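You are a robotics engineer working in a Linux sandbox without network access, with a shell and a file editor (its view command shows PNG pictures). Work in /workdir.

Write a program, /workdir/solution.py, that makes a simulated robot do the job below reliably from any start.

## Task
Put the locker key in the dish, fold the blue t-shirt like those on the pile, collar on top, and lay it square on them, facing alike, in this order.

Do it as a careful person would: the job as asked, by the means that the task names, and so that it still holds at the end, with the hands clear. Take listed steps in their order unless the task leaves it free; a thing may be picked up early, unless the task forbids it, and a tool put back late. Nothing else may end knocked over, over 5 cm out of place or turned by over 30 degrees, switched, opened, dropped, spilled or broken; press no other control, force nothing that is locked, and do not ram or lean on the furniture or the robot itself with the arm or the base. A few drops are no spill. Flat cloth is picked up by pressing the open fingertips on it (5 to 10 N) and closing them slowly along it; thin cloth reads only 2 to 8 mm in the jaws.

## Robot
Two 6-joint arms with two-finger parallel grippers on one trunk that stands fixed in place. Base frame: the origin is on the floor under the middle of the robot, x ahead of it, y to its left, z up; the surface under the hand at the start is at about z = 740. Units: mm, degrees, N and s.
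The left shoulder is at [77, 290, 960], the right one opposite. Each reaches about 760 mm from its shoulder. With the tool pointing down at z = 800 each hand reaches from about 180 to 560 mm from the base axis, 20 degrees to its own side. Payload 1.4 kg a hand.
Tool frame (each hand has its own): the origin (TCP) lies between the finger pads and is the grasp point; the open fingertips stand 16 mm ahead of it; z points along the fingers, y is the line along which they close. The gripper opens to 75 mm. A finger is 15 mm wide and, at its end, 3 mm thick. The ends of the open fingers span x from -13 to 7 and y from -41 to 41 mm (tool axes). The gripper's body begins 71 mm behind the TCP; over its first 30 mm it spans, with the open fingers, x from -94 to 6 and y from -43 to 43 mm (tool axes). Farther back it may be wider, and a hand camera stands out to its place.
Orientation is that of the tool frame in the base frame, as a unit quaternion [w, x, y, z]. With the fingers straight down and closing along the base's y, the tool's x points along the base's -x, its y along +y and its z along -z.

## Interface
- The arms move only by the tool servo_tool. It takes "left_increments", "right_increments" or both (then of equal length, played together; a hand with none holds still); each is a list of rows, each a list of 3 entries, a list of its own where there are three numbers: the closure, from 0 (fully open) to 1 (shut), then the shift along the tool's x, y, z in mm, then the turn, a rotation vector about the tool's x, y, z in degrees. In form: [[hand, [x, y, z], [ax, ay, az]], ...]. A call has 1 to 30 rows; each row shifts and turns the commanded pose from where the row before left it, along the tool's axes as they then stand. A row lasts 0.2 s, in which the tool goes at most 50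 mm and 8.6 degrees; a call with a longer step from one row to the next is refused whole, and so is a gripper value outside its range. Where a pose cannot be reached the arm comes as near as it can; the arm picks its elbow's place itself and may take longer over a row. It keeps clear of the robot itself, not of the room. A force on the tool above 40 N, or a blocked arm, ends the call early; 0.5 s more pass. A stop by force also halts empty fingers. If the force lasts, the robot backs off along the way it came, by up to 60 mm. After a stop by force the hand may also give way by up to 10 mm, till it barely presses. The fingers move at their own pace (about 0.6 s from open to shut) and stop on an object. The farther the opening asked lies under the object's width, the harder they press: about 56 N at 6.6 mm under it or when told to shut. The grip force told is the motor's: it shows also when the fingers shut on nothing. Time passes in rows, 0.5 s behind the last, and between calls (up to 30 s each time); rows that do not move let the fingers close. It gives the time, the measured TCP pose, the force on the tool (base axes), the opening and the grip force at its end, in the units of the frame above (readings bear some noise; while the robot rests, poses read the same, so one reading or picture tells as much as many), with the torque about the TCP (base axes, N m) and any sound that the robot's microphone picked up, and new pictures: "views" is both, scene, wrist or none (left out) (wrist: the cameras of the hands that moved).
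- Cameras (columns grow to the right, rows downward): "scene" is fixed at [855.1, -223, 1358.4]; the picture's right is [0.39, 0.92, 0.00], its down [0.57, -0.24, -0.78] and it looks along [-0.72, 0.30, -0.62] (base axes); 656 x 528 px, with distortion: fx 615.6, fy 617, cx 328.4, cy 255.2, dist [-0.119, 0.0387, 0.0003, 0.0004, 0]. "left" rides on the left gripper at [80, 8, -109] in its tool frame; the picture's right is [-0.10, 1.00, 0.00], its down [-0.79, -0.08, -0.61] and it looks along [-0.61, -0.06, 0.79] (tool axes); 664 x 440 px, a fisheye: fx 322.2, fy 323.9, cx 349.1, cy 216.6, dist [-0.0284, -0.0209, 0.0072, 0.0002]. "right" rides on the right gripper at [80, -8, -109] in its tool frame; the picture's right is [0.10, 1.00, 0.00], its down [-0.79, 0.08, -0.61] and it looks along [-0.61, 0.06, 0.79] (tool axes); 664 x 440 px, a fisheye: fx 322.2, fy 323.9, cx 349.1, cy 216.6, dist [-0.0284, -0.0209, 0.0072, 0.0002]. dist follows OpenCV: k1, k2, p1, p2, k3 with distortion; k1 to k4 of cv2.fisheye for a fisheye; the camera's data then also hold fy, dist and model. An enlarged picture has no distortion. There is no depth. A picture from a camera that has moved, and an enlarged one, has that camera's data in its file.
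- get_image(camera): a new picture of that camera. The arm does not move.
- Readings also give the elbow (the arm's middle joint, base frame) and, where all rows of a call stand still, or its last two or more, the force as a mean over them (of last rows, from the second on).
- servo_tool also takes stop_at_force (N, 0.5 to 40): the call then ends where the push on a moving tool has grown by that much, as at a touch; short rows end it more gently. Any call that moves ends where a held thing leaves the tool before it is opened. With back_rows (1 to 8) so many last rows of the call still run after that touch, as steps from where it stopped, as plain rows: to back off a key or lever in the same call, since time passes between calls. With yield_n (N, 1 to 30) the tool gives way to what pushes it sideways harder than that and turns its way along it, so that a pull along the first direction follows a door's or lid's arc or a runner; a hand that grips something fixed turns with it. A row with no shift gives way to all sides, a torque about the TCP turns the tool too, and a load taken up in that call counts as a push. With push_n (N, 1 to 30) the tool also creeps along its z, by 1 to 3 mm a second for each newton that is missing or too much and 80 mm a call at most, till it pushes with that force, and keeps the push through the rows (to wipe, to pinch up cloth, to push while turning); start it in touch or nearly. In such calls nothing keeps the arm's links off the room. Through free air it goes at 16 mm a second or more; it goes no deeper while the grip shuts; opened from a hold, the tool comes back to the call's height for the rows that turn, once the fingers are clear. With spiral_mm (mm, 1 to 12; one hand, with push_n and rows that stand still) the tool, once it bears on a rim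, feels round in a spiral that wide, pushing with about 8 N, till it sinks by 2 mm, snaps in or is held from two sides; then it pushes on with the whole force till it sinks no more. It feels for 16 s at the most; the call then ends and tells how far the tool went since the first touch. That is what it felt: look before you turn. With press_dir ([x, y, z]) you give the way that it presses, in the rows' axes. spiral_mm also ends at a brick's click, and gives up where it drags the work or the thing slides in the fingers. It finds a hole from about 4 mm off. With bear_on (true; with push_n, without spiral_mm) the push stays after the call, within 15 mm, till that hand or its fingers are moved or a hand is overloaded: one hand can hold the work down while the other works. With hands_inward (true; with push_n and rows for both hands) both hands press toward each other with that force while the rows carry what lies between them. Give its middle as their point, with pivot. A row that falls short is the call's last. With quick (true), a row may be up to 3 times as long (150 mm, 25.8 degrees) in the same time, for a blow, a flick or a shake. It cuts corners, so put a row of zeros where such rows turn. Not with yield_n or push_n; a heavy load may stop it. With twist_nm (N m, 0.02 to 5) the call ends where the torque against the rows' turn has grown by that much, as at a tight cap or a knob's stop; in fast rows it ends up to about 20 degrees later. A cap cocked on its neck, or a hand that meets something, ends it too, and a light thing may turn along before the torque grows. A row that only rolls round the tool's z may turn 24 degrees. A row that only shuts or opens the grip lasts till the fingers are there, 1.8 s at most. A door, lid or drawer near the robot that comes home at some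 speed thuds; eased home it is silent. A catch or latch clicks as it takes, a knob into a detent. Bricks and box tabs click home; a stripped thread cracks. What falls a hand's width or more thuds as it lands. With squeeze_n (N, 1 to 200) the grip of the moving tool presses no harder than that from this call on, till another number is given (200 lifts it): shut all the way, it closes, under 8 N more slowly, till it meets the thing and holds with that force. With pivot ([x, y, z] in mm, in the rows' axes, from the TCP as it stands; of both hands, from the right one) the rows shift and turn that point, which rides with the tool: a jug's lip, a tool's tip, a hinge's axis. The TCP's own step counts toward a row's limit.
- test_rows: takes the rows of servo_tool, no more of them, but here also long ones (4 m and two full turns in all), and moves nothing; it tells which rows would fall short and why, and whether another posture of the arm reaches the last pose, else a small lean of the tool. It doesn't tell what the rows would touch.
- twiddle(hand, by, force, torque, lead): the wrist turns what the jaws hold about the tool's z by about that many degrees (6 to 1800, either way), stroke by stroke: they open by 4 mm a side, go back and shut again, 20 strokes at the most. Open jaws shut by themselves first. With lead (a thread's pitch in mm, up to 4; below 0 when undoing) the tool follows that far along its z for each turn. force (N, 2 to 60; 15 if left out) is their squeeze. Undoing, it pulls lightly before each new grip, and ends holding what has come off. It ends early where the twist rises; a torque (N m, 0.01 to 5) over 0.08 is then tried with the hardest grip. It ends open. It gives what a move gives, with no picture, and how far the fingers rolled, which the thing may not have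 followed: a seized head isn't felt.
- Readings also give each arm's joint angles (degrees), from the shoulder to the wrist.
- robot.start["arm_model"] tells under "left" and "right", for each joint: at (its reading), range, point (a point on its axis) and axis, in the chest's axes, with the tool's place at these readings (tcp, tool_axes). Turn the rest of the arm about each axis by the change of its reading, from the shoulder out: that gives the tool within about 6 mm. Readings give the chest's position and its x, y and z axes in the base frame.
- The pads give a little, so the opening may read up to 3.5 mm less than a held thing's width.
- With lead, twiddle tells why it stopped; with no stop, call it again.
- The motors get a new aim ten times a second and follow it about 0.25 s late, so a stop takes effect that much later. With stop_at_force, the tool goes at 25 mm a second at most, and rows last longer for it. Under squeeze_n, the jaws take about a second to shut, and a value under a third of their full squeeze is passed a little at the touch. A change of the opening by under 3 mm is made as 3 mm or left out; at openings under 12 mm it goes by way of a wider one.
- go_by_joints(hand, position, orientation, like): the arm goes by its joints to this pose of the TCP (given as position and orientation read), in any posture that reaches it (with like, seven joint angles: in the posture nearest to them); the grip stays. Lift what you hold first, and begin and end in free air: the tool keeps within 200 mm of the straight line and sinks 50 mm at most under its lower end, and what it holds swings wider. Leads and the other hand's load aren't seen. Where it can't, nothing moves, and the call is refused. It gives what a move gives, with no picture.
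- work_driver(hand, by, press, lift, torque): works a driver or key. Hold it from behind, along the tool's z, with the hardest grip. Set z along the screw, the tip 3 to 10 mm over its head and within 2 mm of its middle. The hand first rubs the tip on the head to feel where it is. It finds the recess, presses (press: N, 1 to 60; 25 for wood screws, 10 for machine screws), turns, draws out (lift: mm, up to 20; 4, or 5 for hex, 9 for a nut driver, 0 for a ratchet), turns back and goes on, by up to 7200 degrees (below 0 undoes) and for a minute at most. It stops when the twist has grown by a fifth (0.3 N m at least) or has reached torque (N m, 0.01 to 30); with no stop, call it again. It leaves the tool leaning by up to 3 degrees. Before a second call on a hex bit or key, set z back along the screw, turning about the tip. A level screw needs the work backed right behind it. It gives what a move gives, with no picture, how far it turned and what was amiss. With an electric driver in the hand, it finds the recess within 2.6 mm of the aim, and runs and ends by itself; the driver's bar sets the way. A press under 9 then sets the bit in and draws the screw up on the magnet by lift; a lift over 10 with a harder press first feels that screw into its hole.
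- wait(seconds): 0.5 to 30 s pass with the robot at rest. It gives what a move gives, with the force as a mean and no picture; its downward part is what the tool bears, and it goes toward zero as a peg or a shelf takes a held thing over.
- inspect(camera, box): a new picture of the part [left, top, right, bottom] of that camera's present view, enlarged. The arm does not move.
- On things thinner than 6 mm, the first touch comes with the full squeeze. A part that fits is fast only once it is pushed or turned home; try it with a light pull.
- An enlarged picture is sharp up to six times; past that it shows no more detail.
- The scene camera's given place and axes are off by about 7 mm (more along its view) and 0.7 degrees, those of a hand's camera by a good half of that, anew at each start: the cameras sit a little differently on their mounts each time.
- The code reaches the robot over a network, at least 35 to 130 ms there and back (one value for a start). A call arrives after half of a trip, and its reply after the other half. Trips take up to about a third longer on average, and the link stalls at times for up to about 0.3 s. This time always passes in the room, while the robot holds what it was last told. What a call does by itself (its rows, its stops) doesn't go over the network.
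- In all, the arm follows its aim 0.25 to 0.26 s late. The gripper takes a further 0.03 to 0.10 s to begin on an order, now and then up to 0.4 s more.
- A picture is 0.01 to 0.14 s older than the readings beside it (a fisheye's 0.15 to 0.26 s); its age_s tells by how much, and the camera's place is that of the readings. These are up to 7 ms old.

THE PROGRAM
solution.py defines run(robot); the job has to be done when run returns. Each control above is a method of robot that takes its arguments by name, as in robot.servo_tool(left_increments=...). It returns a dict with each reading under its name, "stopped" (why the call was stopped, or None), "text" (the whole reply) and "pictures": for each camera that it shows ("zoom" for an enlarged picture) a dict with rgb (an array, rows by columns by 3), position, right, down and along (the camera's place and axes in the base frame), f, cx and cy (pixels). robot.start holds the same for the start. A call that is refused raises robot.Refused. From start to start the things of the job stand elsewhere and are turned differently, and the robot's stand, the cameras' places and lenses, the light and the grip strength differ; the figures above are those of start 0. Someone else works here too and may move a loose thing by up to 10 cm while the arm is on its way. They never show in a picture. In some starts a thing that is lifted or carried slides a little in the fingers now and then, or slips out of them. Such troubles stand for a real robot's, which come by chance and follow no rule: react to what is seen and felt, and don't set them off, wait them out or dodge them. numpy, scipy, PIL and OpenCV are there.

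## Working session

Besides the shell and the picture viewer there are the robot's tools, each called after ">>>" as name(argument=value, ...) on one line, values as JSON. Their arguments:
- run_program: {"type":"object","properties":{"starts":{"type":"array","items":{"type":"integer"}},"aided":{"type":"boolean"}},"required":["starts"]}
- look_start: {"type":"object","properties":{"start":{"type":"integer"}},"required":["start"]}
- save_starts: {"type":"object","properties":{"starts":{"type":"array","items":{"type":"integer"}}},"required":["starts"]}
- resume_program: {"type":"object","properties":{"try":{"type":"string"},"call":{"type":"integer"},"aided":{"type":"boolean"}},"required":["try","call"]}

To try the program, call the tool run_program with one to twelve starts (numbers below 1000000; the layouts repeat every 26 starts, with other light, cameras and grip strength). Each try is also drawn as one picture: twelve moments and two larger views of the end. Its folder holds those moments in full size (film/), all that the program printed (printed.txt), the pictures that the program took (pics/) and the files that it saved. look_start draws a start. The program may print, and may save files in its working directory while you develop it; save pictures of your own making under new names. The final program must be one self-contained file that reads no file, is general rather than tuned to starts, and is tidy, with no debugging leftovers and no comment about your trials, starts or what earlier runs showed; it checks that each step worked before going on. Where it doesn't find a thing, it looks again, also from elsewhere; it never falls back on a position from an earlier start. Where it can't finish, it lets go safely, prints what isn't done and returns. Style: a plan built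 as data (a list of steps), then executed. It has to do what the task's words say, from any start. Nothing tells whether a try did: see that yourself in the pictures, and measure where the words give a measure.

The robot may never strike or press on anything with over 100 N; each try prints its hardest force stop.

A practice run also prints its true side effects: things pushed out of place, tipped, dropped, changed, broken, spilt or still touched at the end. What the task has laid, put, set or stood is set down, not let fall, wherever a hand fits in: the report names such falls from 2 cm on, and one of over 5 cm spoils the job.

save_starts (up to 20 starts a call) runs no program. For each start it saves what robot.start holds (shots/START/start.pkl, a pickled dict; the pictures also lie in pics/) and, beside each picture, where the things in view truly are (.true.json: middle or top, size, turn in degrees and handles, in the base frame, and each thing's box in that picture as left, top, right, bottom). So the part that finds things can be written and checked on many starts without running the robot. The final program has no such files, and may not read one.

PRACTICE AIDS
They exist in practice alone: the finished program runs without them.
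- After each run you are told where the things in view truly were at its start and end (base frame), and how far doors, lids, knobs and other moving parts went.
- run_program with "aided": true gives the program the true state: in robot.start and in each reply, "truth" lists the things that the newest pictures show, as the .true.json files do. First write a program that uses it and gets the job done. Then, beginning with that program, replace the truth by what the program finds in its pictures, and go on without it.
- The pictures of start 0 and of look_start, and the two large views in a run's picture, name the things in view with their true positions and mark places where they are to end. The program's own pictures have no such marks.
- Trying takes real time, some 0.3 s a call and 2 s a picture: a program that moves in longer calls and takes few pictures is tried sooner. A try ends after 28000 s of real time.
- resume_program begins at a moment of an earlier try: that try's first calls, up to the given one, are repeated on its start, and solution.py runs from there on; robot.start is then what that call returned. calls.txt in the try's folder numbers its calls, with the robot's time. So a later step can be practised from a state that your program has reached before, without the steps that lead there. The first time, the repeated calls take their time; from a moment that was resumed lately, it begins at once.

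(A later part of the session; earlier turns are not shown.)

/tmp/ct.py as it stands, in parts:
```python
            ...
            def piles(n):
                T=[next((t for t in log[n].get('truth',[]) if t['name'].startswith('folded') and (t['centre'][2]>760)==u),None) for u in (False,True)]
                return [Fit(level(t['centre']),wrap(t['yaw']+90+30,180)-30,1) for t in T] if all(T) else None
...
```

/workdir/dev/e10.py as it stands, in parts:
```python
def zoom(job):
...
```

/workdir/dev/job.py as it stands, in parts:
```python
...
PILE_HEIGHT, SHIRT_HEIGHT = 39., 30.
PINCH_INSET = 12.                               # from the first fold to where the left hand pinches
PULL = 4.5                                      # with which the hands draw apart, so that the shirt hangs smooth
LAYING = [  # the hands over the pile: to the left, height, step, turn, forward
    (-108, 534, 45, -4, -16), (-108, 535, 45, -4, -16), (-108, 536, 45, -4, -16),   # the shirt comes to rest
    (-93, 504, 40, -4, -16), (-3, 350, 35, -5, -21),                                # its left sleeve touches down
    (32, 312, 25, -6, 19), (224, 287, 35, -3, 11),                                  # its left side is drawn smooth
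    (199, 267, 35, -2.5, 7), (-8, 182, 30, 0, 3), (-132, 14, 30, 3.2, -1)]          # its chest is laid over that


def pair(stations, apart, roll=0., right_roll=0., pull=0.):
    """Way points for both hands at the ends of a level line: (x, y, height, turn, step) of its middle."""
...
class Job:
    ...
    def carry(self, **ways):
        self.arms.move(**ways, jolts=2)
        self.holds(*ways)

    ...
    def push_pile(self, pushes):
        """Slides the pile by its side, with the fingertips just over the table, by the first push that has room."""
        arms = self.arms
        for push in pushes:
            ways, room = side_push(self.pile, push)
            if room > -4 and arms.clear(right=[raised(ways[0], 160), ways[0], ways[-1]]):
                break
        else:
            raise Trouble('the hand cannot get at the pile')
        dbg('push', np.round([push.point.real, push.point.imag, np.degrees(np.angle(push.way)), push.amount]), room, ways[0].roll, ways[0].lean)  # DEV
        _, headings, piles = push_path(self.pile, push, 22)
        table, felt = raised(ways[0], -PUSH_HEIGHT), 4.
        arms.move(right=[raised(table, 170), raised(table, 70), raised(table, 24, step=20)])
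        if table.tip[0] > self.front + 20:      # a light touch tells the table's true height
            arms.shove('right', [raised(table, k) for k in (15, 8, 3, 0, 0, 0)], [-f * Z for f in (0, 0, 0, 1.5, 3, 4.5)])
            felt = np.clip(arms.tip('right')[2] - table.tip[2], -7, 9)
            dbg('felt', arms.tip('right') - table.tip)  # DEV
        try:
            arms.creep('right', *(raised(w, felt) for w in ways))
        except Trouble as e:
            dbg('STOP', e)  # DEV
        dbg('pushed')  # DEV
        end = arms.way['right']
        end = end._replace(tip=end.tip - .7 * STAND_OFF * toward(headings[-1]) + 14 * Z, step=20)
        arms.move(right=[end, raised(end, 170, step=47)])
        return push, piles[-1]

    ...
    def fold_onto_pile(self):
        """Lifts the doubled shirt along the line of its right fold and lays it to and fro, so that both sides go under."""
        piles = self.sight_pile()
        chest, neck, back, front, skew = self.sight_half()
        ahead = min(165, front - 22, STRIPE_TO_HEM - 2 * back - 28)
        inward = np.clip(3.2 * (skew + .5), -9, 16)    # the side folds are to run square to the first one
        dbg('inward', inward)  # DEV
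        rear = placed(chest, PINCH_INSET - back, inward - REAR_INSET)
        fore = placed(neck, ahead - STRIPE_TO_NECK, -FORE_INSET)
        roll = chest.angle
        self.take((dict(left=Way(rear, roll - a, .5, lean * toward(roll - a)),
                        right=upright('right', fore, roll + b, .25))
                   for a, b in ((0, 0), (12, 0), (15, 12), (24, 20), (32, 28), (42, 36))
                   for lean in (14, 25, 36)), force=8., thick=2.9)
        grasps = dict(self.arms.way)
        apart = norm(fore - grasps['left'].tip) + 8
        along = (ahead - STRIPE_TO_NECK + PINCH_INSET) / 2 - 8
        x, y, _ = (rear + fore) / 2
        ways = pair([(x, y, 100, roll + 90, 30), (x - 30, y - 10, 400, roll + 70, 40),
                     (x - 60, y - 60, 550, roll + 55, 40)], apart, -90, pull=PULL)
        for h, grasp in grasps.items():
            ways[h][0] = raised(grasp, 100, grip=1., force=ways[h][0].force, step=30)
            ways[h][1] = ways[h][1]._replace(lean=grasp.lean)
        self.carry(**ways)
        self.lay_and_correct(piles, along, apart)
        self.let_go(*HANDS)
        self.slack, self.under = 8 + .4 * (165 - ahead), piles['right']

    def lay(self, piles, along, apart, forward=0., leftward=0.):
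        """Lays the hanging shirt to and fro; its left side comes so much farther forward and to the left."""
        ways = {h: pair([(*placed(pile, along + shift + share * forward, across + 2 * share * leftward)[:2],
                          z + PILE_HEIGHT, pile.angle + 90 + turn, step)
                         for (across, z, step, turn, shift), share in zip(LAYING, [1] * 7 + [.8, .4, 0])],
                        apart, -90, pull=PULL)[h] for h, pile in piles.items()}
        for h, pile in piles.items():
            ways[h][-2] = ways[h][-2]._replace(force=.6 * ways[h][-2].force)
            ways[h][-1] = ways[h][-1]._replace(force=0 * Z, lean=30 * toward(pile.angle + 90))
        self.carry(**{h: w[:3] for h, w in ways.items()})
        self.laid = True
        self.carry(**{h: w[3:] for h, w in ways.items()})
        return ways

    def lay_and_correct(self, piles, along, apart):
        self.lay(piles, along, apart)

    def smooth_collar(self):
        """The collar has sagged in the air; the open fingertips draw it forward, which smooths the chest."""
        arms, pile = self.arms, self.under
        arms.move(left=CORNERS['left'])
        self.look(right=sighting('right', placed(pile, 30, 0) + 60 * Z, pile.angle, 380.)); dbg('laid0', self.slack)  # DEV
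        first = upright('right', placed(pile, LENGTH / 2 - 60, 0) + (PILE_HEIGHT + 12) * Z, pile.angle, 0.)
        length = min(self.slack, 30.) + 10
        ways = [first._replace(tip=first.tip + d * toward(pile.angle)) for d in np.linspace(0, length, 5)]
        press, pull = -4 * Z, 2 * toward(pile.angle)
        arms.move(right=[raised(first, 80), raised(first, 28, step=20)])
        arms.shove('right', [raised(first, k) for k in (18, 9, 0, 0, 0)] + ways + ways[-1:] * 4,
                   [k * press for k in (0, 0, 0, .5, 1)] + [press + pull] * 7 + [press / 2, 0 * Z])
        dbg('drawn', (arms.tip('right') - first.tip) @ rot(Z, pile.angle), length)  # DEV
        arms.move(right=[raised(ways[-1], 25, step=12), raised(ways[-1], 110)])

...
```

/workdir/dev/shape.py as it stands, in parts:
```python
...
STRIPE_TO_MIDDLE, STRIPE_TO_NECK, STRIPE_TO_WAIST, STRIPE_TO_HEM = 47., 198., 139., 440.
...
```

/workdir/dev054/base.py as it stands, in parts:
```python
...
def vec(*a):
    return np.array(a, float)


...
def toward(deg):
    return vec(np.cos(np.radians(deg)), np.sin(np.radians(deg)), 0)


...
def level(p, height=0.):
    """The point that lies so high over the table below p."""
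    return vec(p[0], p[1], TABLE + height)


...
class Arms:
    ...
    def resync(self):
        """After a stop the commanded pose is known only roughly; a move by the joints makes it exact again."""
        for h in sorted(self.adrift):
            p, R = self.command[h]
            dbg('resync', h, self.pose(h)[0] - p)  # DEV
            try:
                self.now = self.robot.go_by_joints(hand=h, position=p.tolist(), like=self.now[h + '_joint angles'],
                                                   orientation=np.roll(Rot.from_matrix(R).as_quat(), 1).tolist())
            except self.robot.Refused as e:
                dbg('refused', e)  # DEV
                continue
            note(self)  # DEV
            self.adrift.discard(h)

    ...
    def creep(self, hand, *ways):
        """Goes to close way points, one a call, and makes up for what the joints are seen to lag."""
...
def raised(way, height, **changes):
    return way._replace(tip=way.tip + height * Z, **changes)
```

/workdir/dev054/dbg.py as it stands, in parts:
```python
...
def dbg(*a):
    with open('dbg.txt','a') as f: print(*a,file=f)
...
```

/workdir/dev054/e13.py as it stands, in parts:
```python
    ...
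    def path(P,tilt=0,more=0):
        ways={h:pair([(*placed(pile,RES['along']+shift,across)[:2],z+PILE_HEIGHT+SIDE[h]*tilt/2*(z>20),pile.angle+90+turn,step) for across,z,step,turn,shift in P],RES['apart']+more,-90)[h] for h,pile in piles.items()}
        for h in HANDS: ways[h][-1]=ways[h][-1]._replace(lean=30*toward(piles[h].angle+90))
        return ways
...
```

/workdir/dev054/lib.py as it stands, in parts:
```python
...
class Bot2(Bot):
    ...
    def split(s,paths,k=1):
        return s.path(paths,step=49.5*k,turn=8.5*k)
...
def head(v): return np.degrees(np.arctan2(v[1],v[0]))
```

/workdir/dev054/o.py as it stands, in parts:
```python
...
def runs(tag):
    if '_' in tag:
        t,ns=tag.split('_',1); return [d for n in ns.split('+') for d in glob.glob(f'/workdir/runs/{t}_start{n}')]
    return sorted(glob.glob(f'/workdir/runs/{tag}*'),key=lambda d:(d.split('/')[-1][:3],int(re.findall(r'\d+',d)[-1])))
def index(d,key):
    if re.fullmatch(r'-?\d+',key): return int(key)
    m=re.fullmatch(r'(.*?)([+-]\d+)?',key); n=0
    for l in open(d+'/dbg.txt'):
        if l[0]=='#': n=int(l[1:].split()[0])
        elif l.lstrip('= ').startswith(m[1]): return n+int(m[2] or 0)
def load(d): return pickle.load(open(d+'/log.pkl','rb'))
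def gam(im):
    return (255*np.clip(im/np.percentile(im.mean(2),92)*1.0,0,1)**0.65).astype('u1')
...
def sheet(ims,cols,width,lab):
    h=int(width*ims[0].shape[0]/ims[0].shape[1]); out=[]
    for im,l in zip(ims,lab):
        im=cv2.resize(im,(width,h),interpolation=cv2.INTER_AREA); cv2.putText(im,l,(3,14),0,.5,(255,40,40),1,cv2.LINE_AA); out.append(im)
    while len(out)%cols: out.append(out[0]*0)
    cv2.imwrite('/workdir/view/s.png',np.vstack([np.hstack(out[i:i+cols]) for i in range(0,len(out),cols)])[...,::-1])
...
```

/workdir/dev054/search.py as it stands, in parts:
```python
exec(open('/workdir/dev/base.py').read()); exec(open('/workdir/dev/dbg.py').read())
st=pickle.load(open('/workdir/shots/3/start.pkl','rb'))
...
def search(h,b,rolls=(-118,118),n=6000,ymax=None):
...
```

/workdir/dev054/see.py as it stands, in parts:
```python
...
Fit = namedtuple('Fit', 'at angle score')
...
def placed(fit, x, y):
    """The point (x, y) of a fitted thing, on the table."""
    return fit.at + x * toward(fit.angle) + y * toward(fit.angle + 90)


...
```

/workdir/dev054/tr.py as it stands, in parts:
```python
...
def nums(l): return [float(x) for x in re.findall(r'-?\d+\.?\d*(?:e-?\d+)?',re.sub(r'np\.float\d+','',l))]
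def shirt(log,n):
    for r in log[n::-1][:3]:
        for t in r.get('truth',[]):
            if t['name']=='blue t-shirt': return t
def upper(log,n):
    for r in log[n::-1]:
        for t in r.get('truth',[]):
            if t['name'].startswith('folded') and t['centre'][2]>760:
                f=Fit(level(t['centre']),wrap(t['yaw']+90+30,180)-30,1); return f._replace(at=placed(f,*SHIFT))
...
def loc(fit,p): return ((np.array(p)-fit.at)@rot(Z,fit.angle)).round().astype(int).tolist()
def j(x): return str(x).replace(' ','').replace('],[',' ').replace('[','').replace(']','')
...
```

View /workdir/view/a.png

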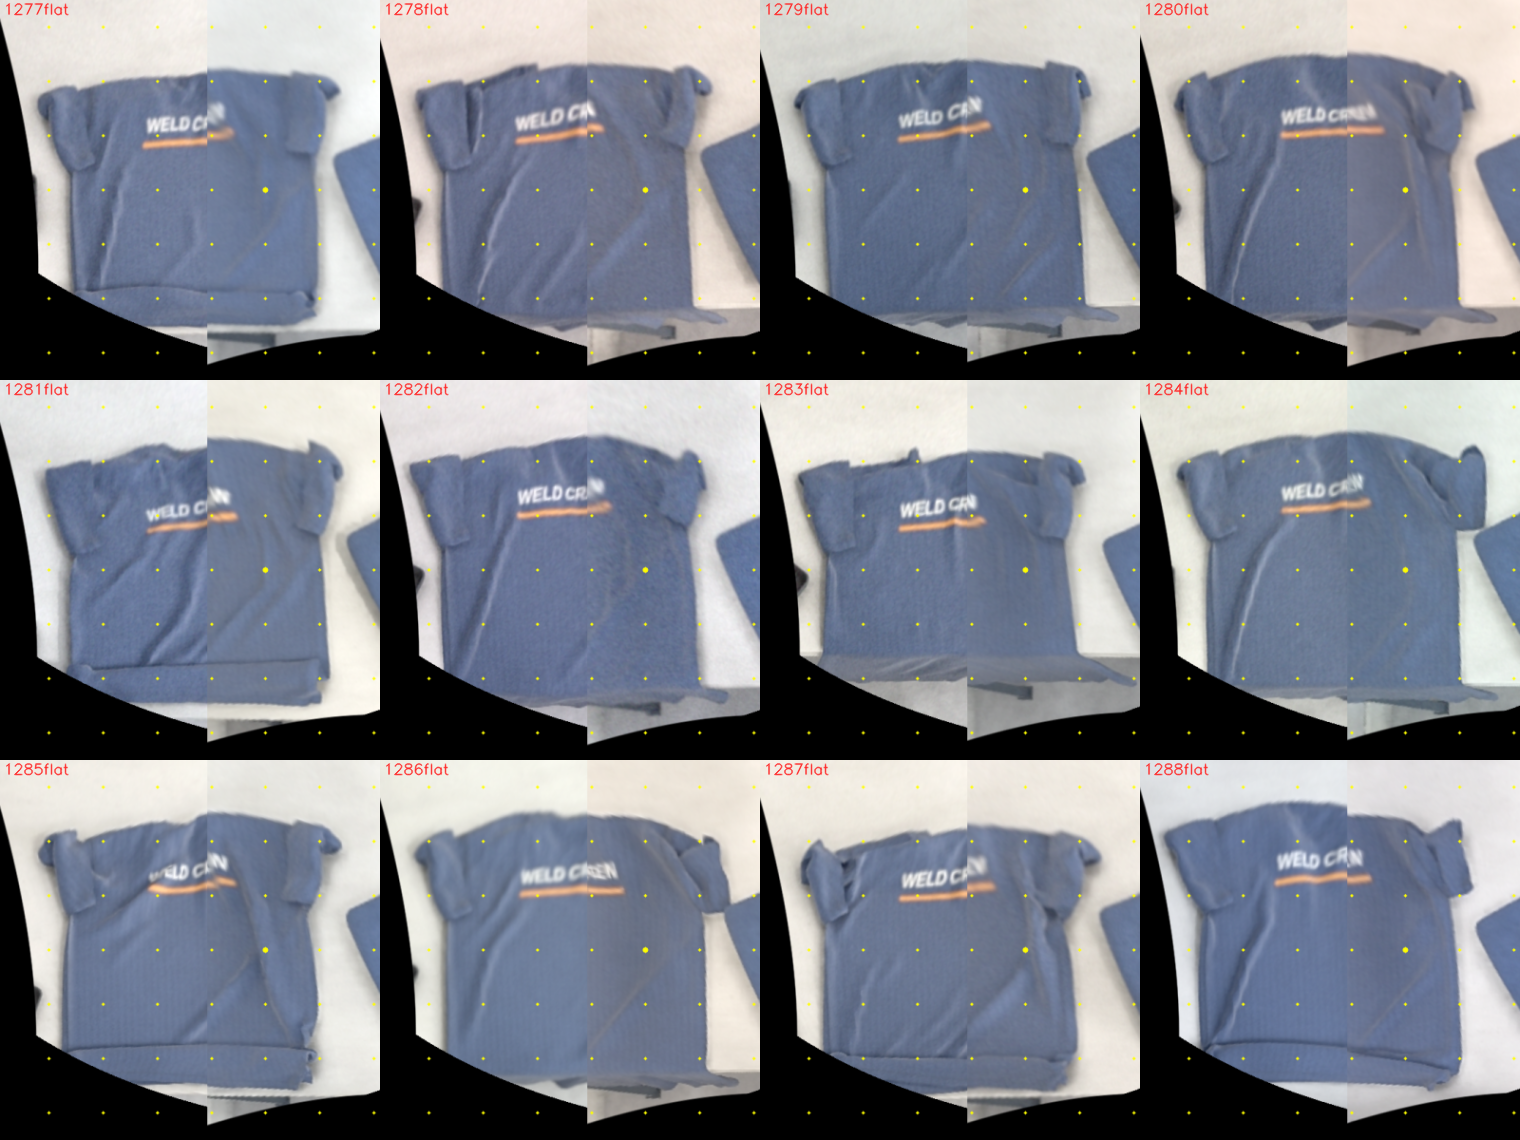

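View /workdir/view/b.png

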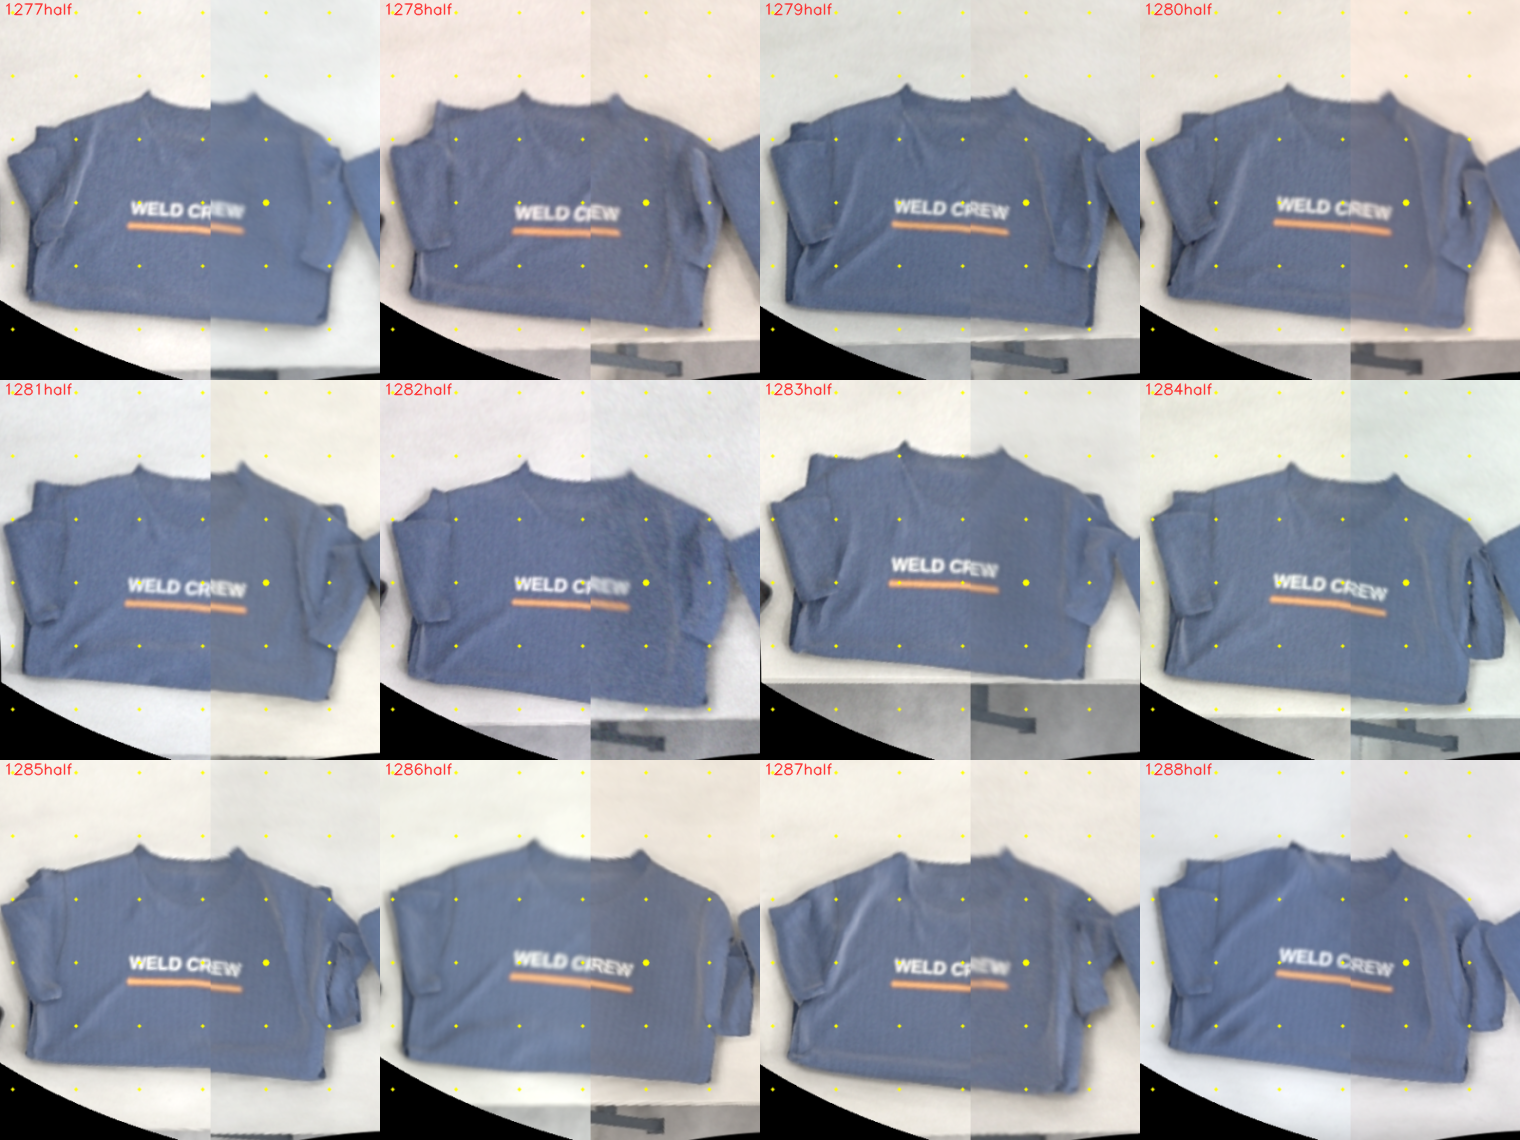

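View /workdir/view/s.png

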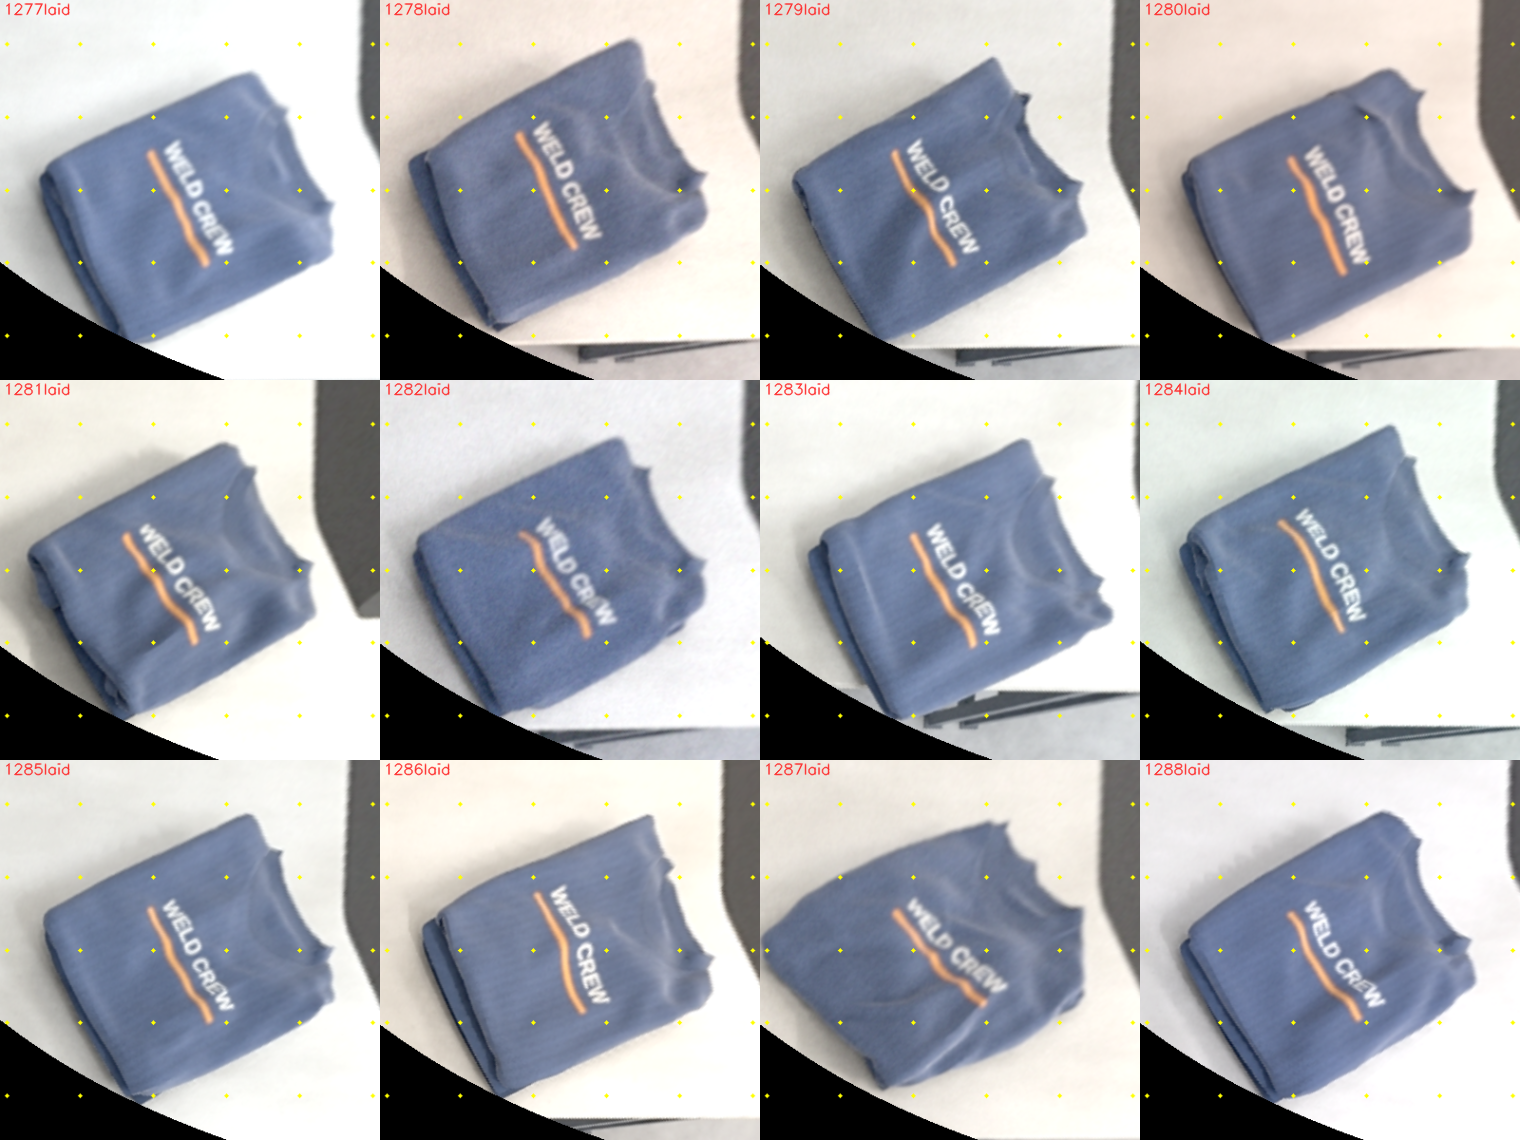

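```bash
cd /workdir; cat > /tmp/ah.py <<'E'
import sys; sys.path.insert(0,'/workdir/dev')
from tr import *
rows=[]
for tag in sys.argv[1:]:
  for d in runs(tag):
    try: log=load(d)
    except Exception: continue
    R={}; pile=None
    for l in open(d+'/dbg.txt'):
        if l[0]=='#': n=int(l[1:].split()[0])
        if l.startswith('mark'): pile=upper(log,n)
        if l.startswith('close'):
            v=nums(l); t=shirt(log,n)
            if not t: continue
            s=Fit(vec(*v[5:8]),v[8],1); s=s._replace(at=placed(Fit(level(t['neck']),v[8],1),-208,0))
            (a,b)=[loc(s,p) for p in t['own_corners'][:2]]
            R['hem']=(a[0],b[0],b[1],int(np.interp(-135,[b[1],a[1]],[b[0],a[0]])))
        if l.startswith('reach'):
            v=nums(l); R['back']=v[0]; R['ahead']=min(165,v[1]-22,440-2*v[0]-28)
        if l.startswith('inward'): R['in']=round(nums(l)[0])
        if l.startswith('laid0') and pile:
            t=shirt(log,n)
            if t: R['out']=j([loc(pile,p)[:2] for p in t['corners']])+' neck '+j(loc(pile,t['neck'])[:2])+' top %d'%(t['top_z']-779)+' hem '+j([loc(pile,p)[0] for p in t['own_corners'][:2]]); R['ny']=loc(pile,t['neck'])[1]; R['rl']=loc(pile,t['corners'][0])[0]
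    if 'out' in R and 'hem' in R: rows.append((d[-13:-10]+d[-5:],R))
print(len(rows),'back',np.mean([r['back'] for _,r in rows]),np.std([r['back'] for _,r in rows]))
for n,r in sorted(rows,key=lambda r:r[1]['ahead']):
    if r['ahead']<122 or r['hem'][3]-r['ahead']<0: print(n,r['back'],r['ahead'],r.get('in'),r['hem'],r['out'])
E
python3 /tmp/ah.py 048 049 050 051 052 053 054 055 056
```

```text
72 back 133.625 10.269544374833124
056t1287 163.0 86.0 16 (108, 43, -234, 57) -243,138 -179,-142 130,-101 137,134 neck 140,58 top 43 hem 7,37
052t1267 158.5 95.0 13 (156, 67, -185, 77) -166,146 -173,-142 121,-109 124,153 neck 133,25 top 57 hem 106,34
053t1261 152.0 108.0 6 (145, 117, -232, 122) -184,137 -179,-126 152,-132 142,151 neck 156,-2 top 41 hem 117,50
054t1261 149.0 114.0 1 (122, 150, -206, 145) -205,79 -171,-129 139,-137 177,116 neck 166,2 top 46 hem 52,97
051t1251 148.5 115.0 10 (138, 85, -183, 90) -170,109 -181,-139 140,-142 170,114 neck 161,-9 top 47 hem 126,73
056t1282 147.0 118.0 13 (168, 84, -193, 95) -174,133 -167,-140 157,-123 145,143 neck 158,5 top 40 hem 129,61
052t1259 146.5 119.0 16 (161, 140, -214, 143) -185,139 -199,-147 133,-144 139,138 neck 148,-3 top 37 hem 114,88
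052t1276 143.0 126.0 15 (189, 110, -220, 125) -171,147 -171,-143 137,-143 147,145 neck 148,-2 top 47 hem 133,88
053t1251 140.5 131.0 16 (185, 105, -212, 119) -186,119 -182,-156 140,-132 144,126 neck 153,1 top 39 hem 108,90
054t1276 137.5 137.0 16 (178, 121, -184, 127) -166,115 -159,-140 134,-146 155,129 neck 165,-6 top 43 hem 141,108
051t1276 136.0 140.0 -3 (144, 134, -138, 134) -159,102 -164,-128 145,-139 174,127 neck 165,-8 top 44 hem 133,84
056t1284 135.5 141.0 -7 (159, 129, -169, 131) -170,129 -175,-137 133,-134 151,129 neck 153,0 top 50 hem 117,79
054t1274 134.5 143.0 11 (183, 125, -222, 136) -179,126 -175,-141 138,-140 149,126 neck 159,-12 top 42 hem 136,101
053t1271 131.5 149.0 9 (184, 105, -164, 110) -160,124 -175,-138 149,-130 160,128 neck 160,-5 top 43 hem 152,114
053t1267 131.0 150.0 9 (177, 126, -194, 132) -155,131 -169,-147 154,-128 161,135 neck 151,-2 top 46 hem 153,108
053t1256 129.5 153.0 -13 (177, 142, -146, 142) -158,127 -171,-131 141,-138 166,121 neck 164,-12 top 47 hem 137,98
054t1270 125.0 162.0 4 (172, 160, -134, 160) -161,115 -170,-139 133,-143 150,115 neck 158,-3 top 48 hem 116,95
054t1257 121.0 165 -9 (196, 142, -191, 148) -186,135 -176,-159 144,-139 135,137 neck 154,-8 top 46 hem 106,120
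055t1256 121.5 165 -3 (201, 154, -167, 157) -179,98 -167,-133 136,-135 165,122 neck 157,-6 top 49 hem 77,117
```

```bash
cd /workdir; python3 - <<'E'
import sys; sys.path.insert(0,'/workdir/dev')
from o import *
ims=[];lab=[]
for d in runs('056'):
    im=cv2.imread(d+'/zoom.png')
    if im is None: continue
    ims.append(cv2.resize(gam(im[...,::-1]),(500,400))); lab.append(d[-4:])
sheet(ims,4,400,lab)
E
ls runs/056_start1277 runs/056_start1277/pics | head -90; cat runs/056_start1277/pics/$(ls runs/056_start1277/pics | grep right.json | tail -1); head -5 runs/056_start1277/calls.txt
```

```text
runs/056_start1277:
calls.txt
dbg.txt
film
film.png
log.pkl
pics
printed.txt
solution.py
zoom.png

runs/056_start1277/pics:
000_left.json
000_left.png
000_right.json
000_right.png
000_scene.json
000_scene.png
001_left.json
001_left.png
001_right.json
001_right.png
002_left.json
002_left.png
002_right.json
002_right.png
004_left.json
004_left.png
004_right.json
004_right.png
006_left.json
006_left.png
006_right.json
006_right.png
007_left.json
007_left.png
015_left.json
015_left.png
022_left.json
022_left.png
029_left.json
029_left.png
032_right.json
032_right.png
040_left.json
040_left.png
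052_right.json
052_right.png
058_right.json
058_right.png
063_right.json
063_right.png
069_right.json
069_right.png
070_left.json
070_left.png
070_right.json
070_right.png
080_right.json
080_right.png
081_right.json
081_right.png
084_left.json
084_left.png
086_left.json
086_left.png
086_right.json
086_right.png
087_left.json
087_left.png
087_right.json
087_right.png
098_left.json
098_left.png
098_right.json
098_right.png
101_right.json
101_right.png
106_right.json
106_right.png
107_left.json
107_left.png
107_right.json
107_right.png
109_right.json
109_right.png
111_scene.json
111_scene.png
112_zoom.json
112_zoom.png
{"position": [227.0, -18.1, 1352.7], "right": [0.2902, 0.0732, 0.9542], "down": [-0.5412, -0.8097, 0.2266], "along": [0.7892, -0.5822, -0.1953], "f": 322.2, "cx": 349.1, "cy": 216.6, "fy": 323.9, "dist": [-0.0284, -0.0209, 0.0072, 0.0002], "model": "fisheye", "age_s": 0.222}1 4.6 s servo_tool
2 8.7 s servo_tool
3 14.1 s servo_tool
4 17.4 s servo_tool
5 22.6 s servo_tool
```

View /workdir/view/s.png

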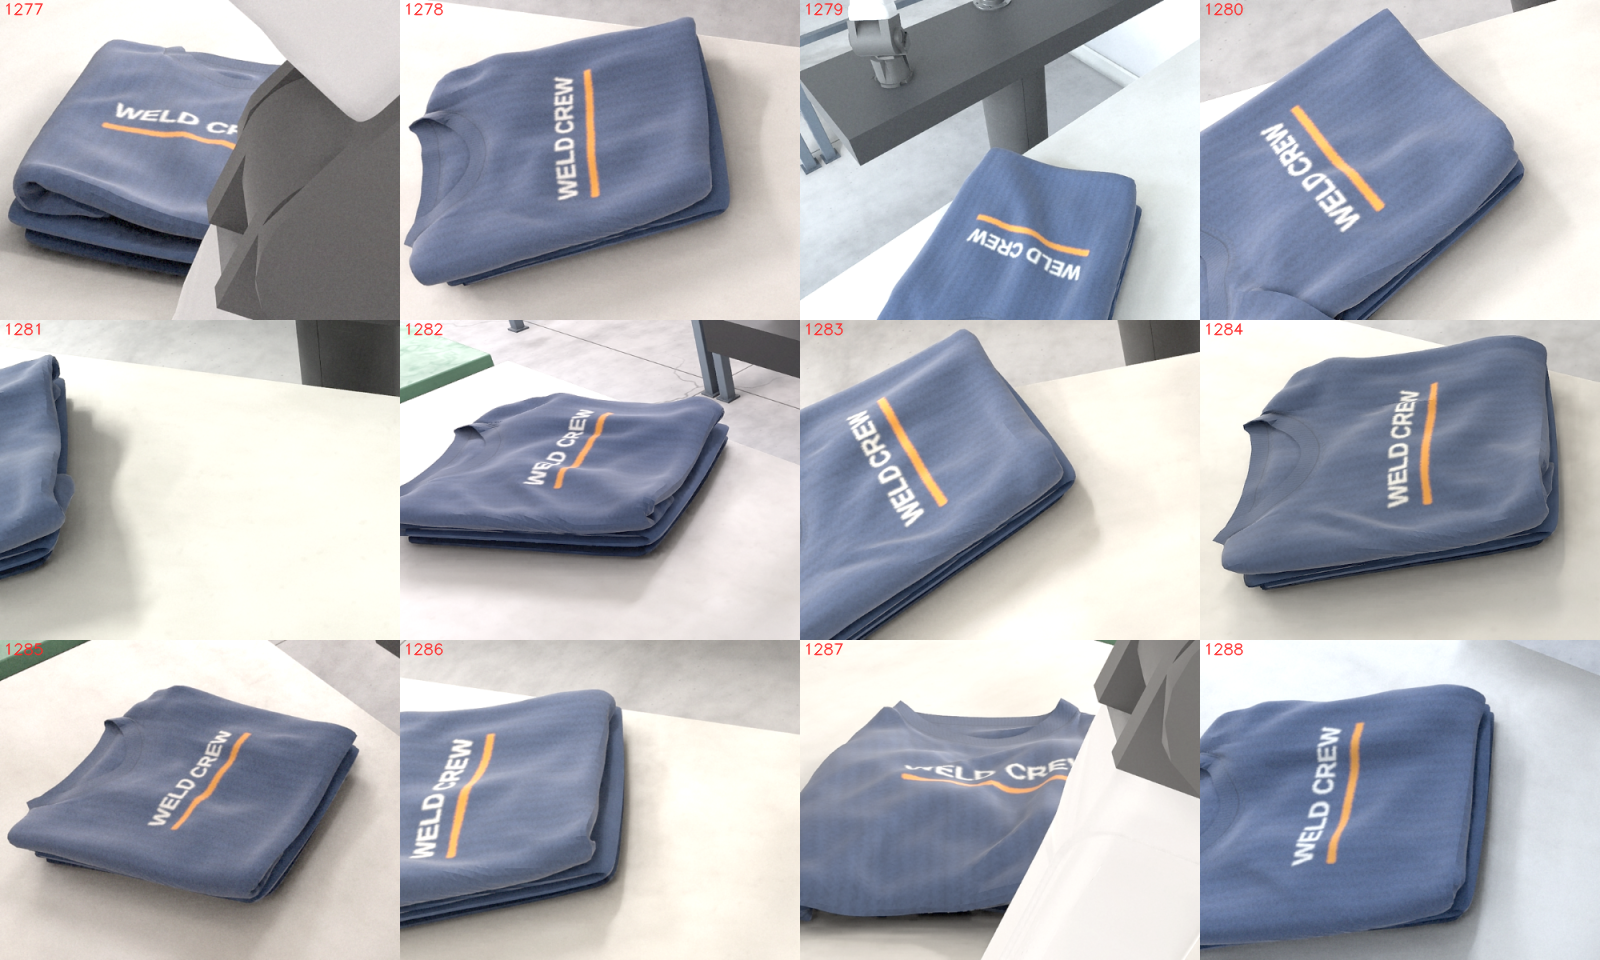

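```bash
cd /workdir; rm -rf dev056; mkdir dev056; cp dev/{base,see,cal,shape,push,job}.py dev056/
python3 - <<'E'
import re
p='/workdir/dev/job.py'; s=open(p).read()
def rep(a,b):
    global s
    assert s.count(a)==1,(s.count(a),a)
    s=s.replace(a,b)
rep("PINCH_INSET = 12. ","PINCH_INSET = 22. ")
rep('''    (-108, 534, 45, -4, -16), (-108, 535, 45, -4, -16), (-108, 536, 45, -4, -16),   # the shirt comes to rest
    (-93, 504, 40, -4, -16), (-3, 350, 35, -5, -21),                                # its left sleeve touches down
    (32, 312, 25, -6, 19), (224, 287, 35, -3, 11),                                  # its left side is drawn smooth
    (199, 267, 35, -2.5, 7), (-8, 182, 30, 0, 3), (-132, 14, 30, 3.2, -1)]          # its chest is laid over that
''','''    (-100, 534, 45, -4, -27), (-100, 535, 45, -4, -27), (-100, 536, 45, -4, -27),   # the shirt comes to rest
    (-85, 504, 40, -4, -27), (5, 350, 35, -5, -32),                                 # its left sleeve touches down
    (40, 312, 25, -6, 8), (232, 287, 35, -3, 0),                                    # its left side is drawn smooth
    (205, 267, 35, -2.5, -4), (-5, 182, 30, 0, -8), (-132, 14, 30, 3.2, -12)]       # its chest is laid over that
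''')
rep('''        ahead = min(165, front - 22, STRIPE_TO_HEM - 2 * back - 28)
''','''        hem = STRIPE_TO_HEM - 2 * back
        ahead = min(front - 22, np.clip(hem - 28, 130, 165))    # on both layers if that is near enough to the shoulder
''')
rep("        along = (ahead - STRIPE_TO_NECK + PINCH_INSET) / 2 - 8\n","")
rep('''        self.lay_and_correct(piles, along, apart)
''','''        self.lay(piles, (ahead - STRIPE_TO_NECK + PINCH_INSET) / 2, apart)
''')
a=s.index("    def lay(self"); b=s.index("    def smooth_collar")
s=s[:a]+'''    def lay(self, piles, along, apart):
        """Lays the hanging shirt to and fro, each hand going by its own sight of the pile."""
        ways = {}
        for h, pile in piles.items():
            stations = [(*placed(pile, along + forward, leftward)[:2], z + PILE_HEIGHT, pile.angle + 90 + turn, step)
                        for leftward, z, step, turn, forward in LAYING]
            *early, late, last = pair(stations, apart, -90, pull=PULL)[h]
            ways[h] = early + [late._replace(force=.6 * late.force),
                               last._replace(force=0 * Z, lean=30 * toward(pile.angle + 90))]
        self.carry(**{h: w[:3] for h, w in ways.items()})
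        self.laid = True
        self.carry(**{h: w[3:] for h, w in ways.items()})
        dbg('lay', 0)  # DEV

'''+s[b:]
rep('''        try:
            arms.creep('right', *(raised(w, felt) for w in ways))
        except Trouble as e:
            dbg('STOP', e)  # DEV
''','''        with contextlib.suppress(Trouble):      # a push that is stopped short is made up for by the next
            arms.creep('right', *(raised(w, felt) for w in ways))
''')
open(p,'w').write(s)
p='/workdir/dev/base.py'; s=open(p).read()
rep('''            except self.robot.Refused as e:
                dbg('refused', e)  # DEV
''','''            except self.robot.Refused:
                dbg('refused')  # DEV
''')
open(p,'w').write(s)
E
cat > dev/final.sh <<'E'
#!/bin/bash
cd /workdir; cat dev/head.py dev/base.py dev/see.py dev/cal.py dev/shape.py dev/push.py dev/job.py | grep -v '# DEV$' > solution.py; python3 -m py_compile solution.py; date
E
cat > dev/head.py <<'E'
"""Puts the locker key in the dish, folds the t-shirt and lays it square on the pile.

The shirt is spread by its hem, doubled at the waist, and then laid to and fro on the pile so that both of its sides
go under. The dish and the pile are slid to where the work needs them, and are put back at the end.
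Lengths are in mm, angles in degrees and forces in N.
"""
E
bash dev/final.sh; awk 'length>120{print FILENAME": "FNR": "length}' solution.py; python3 -m pyflakes solution.py 2>&1 | head; python3 -m flake8 --version; wc solution.py; cat dev/fake.py
```

```text
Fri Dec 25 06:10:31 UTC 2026
solution.py: 638: 121
solution.py: 652: 124
solution.py: 658: 130
solution.py: 699: 146
solution.py: 1018: 125
solution.py: 1035: 122
solution.py: 1124: 121
solution.py: 1145: 123
solution.py: 1153: 121
solution.py: 1158: 122
solution.py: 1177: 123
python3.13: No module named pyflakes
 1278  8661 66140 solution.py
import sys,os,pickle,tempfile,numpy as np
from scipy.spatial.transform import Rotation as Rot
src=open('/workdir/solution.py').read()
class Fake:
    class Refused(Exception): pass
    def __init__(s,n,g):
        s.start=pickle.load(open(f'/workdir/shots/{n%26}/start.pkl','rb')); s.s=dict(s.start); s.n=0; s.gap=30; s.g=g
    def go_by_joints(s,**k): return dict(s.s)
    def test_rows(s,**k): return dict(text='')
    def servo_tool(s,**k):
        r=dict(s.s)
        for h in('left','right'):
            rows=k.get(h+'_increments')
            if not rows: continue
            assert len(rows)<=30
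            p=np.array(r[h+'_position']); R=Rot.from_quat(np.roll(r[h+'_orientation'],-1))
            for g,d,a in rows:
                assert 0<=g<=1 and np.linalg.norm(d)<=50 and np.linalg.norm(a)<=8.6,(g,d,a)
                p=p+R.apply(d); R=R*Rot.from_rotvec(np.radians(a))
            r[h+'_position']=p.tolist(); r[h+'_orientation']=np.roll(R.as_quat(),1).tolist(); r[h+'_finger_gap']=max(s.gap,75*(1-g)); n=len(rows)
            r[h+'_joint angles']=np.insert(s.g['inverse'](h,p,R.as_matrix())[0],2,0).tolist()
        r['t']=round(r['t']+.2*n+.6,1); r['stopped']=None; r['text']=f'rows {n}'; s.n+=1
        s.s=r; return dict(r)
def dry(n,xe,pile,steps,show):
    d=tempfile.mkdtemp()+f'/start{n}'; os.makedirs(d); os.chdir(d); g={}
    exec(src,g); vec,Fit=g['vec'],g['Fit']; f=Fake(n,g); level=g['level']
    g['Map'].fit=lambda s,o,near,r,angles,band=9:Fit(level(near) if r<200 else vec(450,350,740),float(np.mean(angles)),1.)
    g['Map'].__init__=lambda *a,**k:None
    def stripe(v,near,angle,height=4,shortest=0):
        if abs(near[0]-540+g['STRIPE_TO_MIDDLE'])<.01: return Fit(g['placed'](Fit(level(pile),pile[2],1),-47,0),pile[2],160)
        return Fit(level(near),angle,160)
    K=[vec(xe+70,-300,752),vec(xe+50,-100,752)]
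    g.update(borders=lambda *a,**k:np.zeros(4),calibrate=lambda v:{h:np.zeros(6) for h in ('left','right')},table_edge=lambda v:xe,find_stripe=stripe,
       find_key=lambda v:K.pop(0),free_spot=lambda v,x:vec(xe+50,-100,740),knob_pixel=lambda v:1,blade_heading=lambda v,k:70.)
    g['View'].ground=lambda s,p,z:[level(s.tip,14)]
    init=g['View'].__init__
    def vi(s,r,h,*a): init(s,r,h,*a); s.tip=np.array(r[h+'_position'])
    g['View'].__init__=vi
    g['Map'].extent=lambda s,st,a,limit,width=16:{275:237,180:135,100:62,290:240,260:125}[limit]
    def dwk(s,near): f.gap=3; s.knob=near; return s.see_dish(near)[0]
    g['Job'].dish_with_key=dwk; g['zoom']=lambda j:0
    g['run'](f); print('==',n,xe,pile,f.s['t'],f.n); seen=0
    for l in open('dbg.txt'):
        if l[0]=='#':
            if show and show in step: print(l.split('(')[0],l.split('|')[1].split(' e[')[0],l.split('|')[2].split(' e[')[0],l.split('[')[-1].strip())
        elif l[0]=='=': step=l.strip(); seen=0
        elif l[:4] in('push','drag') and l[4]==' ' or l[0] in 'UT' and seen<4: print(step,l.strip()[:200]); seen+=1
if __name__=='__main__':
    for i,a in enumerate(sys.argv[2:]): dry(*eval(a),None,sys.argv[1] if i==0 else '')
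python3.13: No module named flake8
```

```bash
cd /workdir; awk 'length>120{print FNR": "$0}' solution.py; python3 - <<'E'
import ast,re,collections
src=open('/workdir/solution.py').read(); t=ast.parse(src)
names=collections.Counter(re.findall(r'[A-Za-z_]\w*',src))
for n in ast.walk(t):
    if isinstance(n,(ast.FunctionDef,ast.ClassDef)) and names[n.name]<2: print('unused def',n.name)
    if isinstance(n,ast.FunctionDef):
        st={x.id for x in ast.walk(n) if isinstance(x,ast.Name) and isinstance(x.ctx,ast.Store)}|{a.arg for a in n.args.args}
        ld={x.id for x in ast.walk(n) if isinstance(x,ast.Name) and isinstance(x.ctx,ast.Load)}
        if st-ld-{'_','self'}: print(n.name,'unused',st-ld-{'_','self'})
for n in t.body:
    if isinstance(n,ast.Assign):
        for x in ast.walk(n.targets[0]):
            if isinstance(x,ast.Name) and names[x.id]<2: print('unused const',x.id)
for a in set(re.findall(r'self\.(\w+)',src)):
    if len(re.findall(r'\.'+a+r'\b',src))<2 and not re.search(r'def '+a,src) and names[a]<2: print('attr',a)
E
grep -n "self.camera\|\.camera" solution.py
```

```text
638:     return Fit(level(points.mean(0) + ends.mean() * along), angle + wrap(heading(along) + 90 - angle, 180), np.ptp(ends))
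652: # ---------------------------------------------------------------- sliding the pile (points of the table as complex numbers)
658: HAND_HULL = np.array([(x, y * (3 + 22 * t), 16 - 87 * t) for t in (0, .3, .5, .75, 1) for x in (7, -13 - 65 * t) for y in (-1, 1)]
699:         bad = (end.real < nearest) | (np.max([(end + end_axis * c).imag for c in corners], 0) > leftmost) | (abs(turn) > (.9 if from_top else .6))
1018:                         [-f * Z for f in (0, 0, 0, 1.5, 3, 4.5, 6)] + forces + forces[-1:] + [-f * Z for f in (4.8, 2.4, 0)])
1035:             arms.shove('right', [raised(table, k) for k in (15, 8, 3, 0, 0, 0)], [-f * Z for f in (0, 0, 0, 1.5, 3, 4.5)])
1124:         line = placed(stripe, np.clip((STRIPE_LINE - stripe.at[0] + side - HALF_BODY) / 2, -18, 18) - STRIPE_TO_WAIST, 0)
1145:             views = self.look(**{h: sighting(h, placed(pile, -STRIPE_TO_MIDDLE, -40) + PILE_HEIGHT * Z, pile.angle, 300.)})
1153:         """The doubled shirt: its stripe as the left hand sees it, its neck as the right does, and how far it reaches."""
1158:         crease = Map(far, height=6.).fit([(0, 160), (0, -160)], placed(stripe, -125, 0), 40, span(self.half.angle, 12, 1))
1177:         """Lifts the doubled shirt along the line of its right fold and lays it to and fro, so that both sides go under."""
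blobs unused {'n'}
unused def inside
355:        self.hand, self.camera = hand, reply['pictures'][hand]
356:        c = self.camera
```

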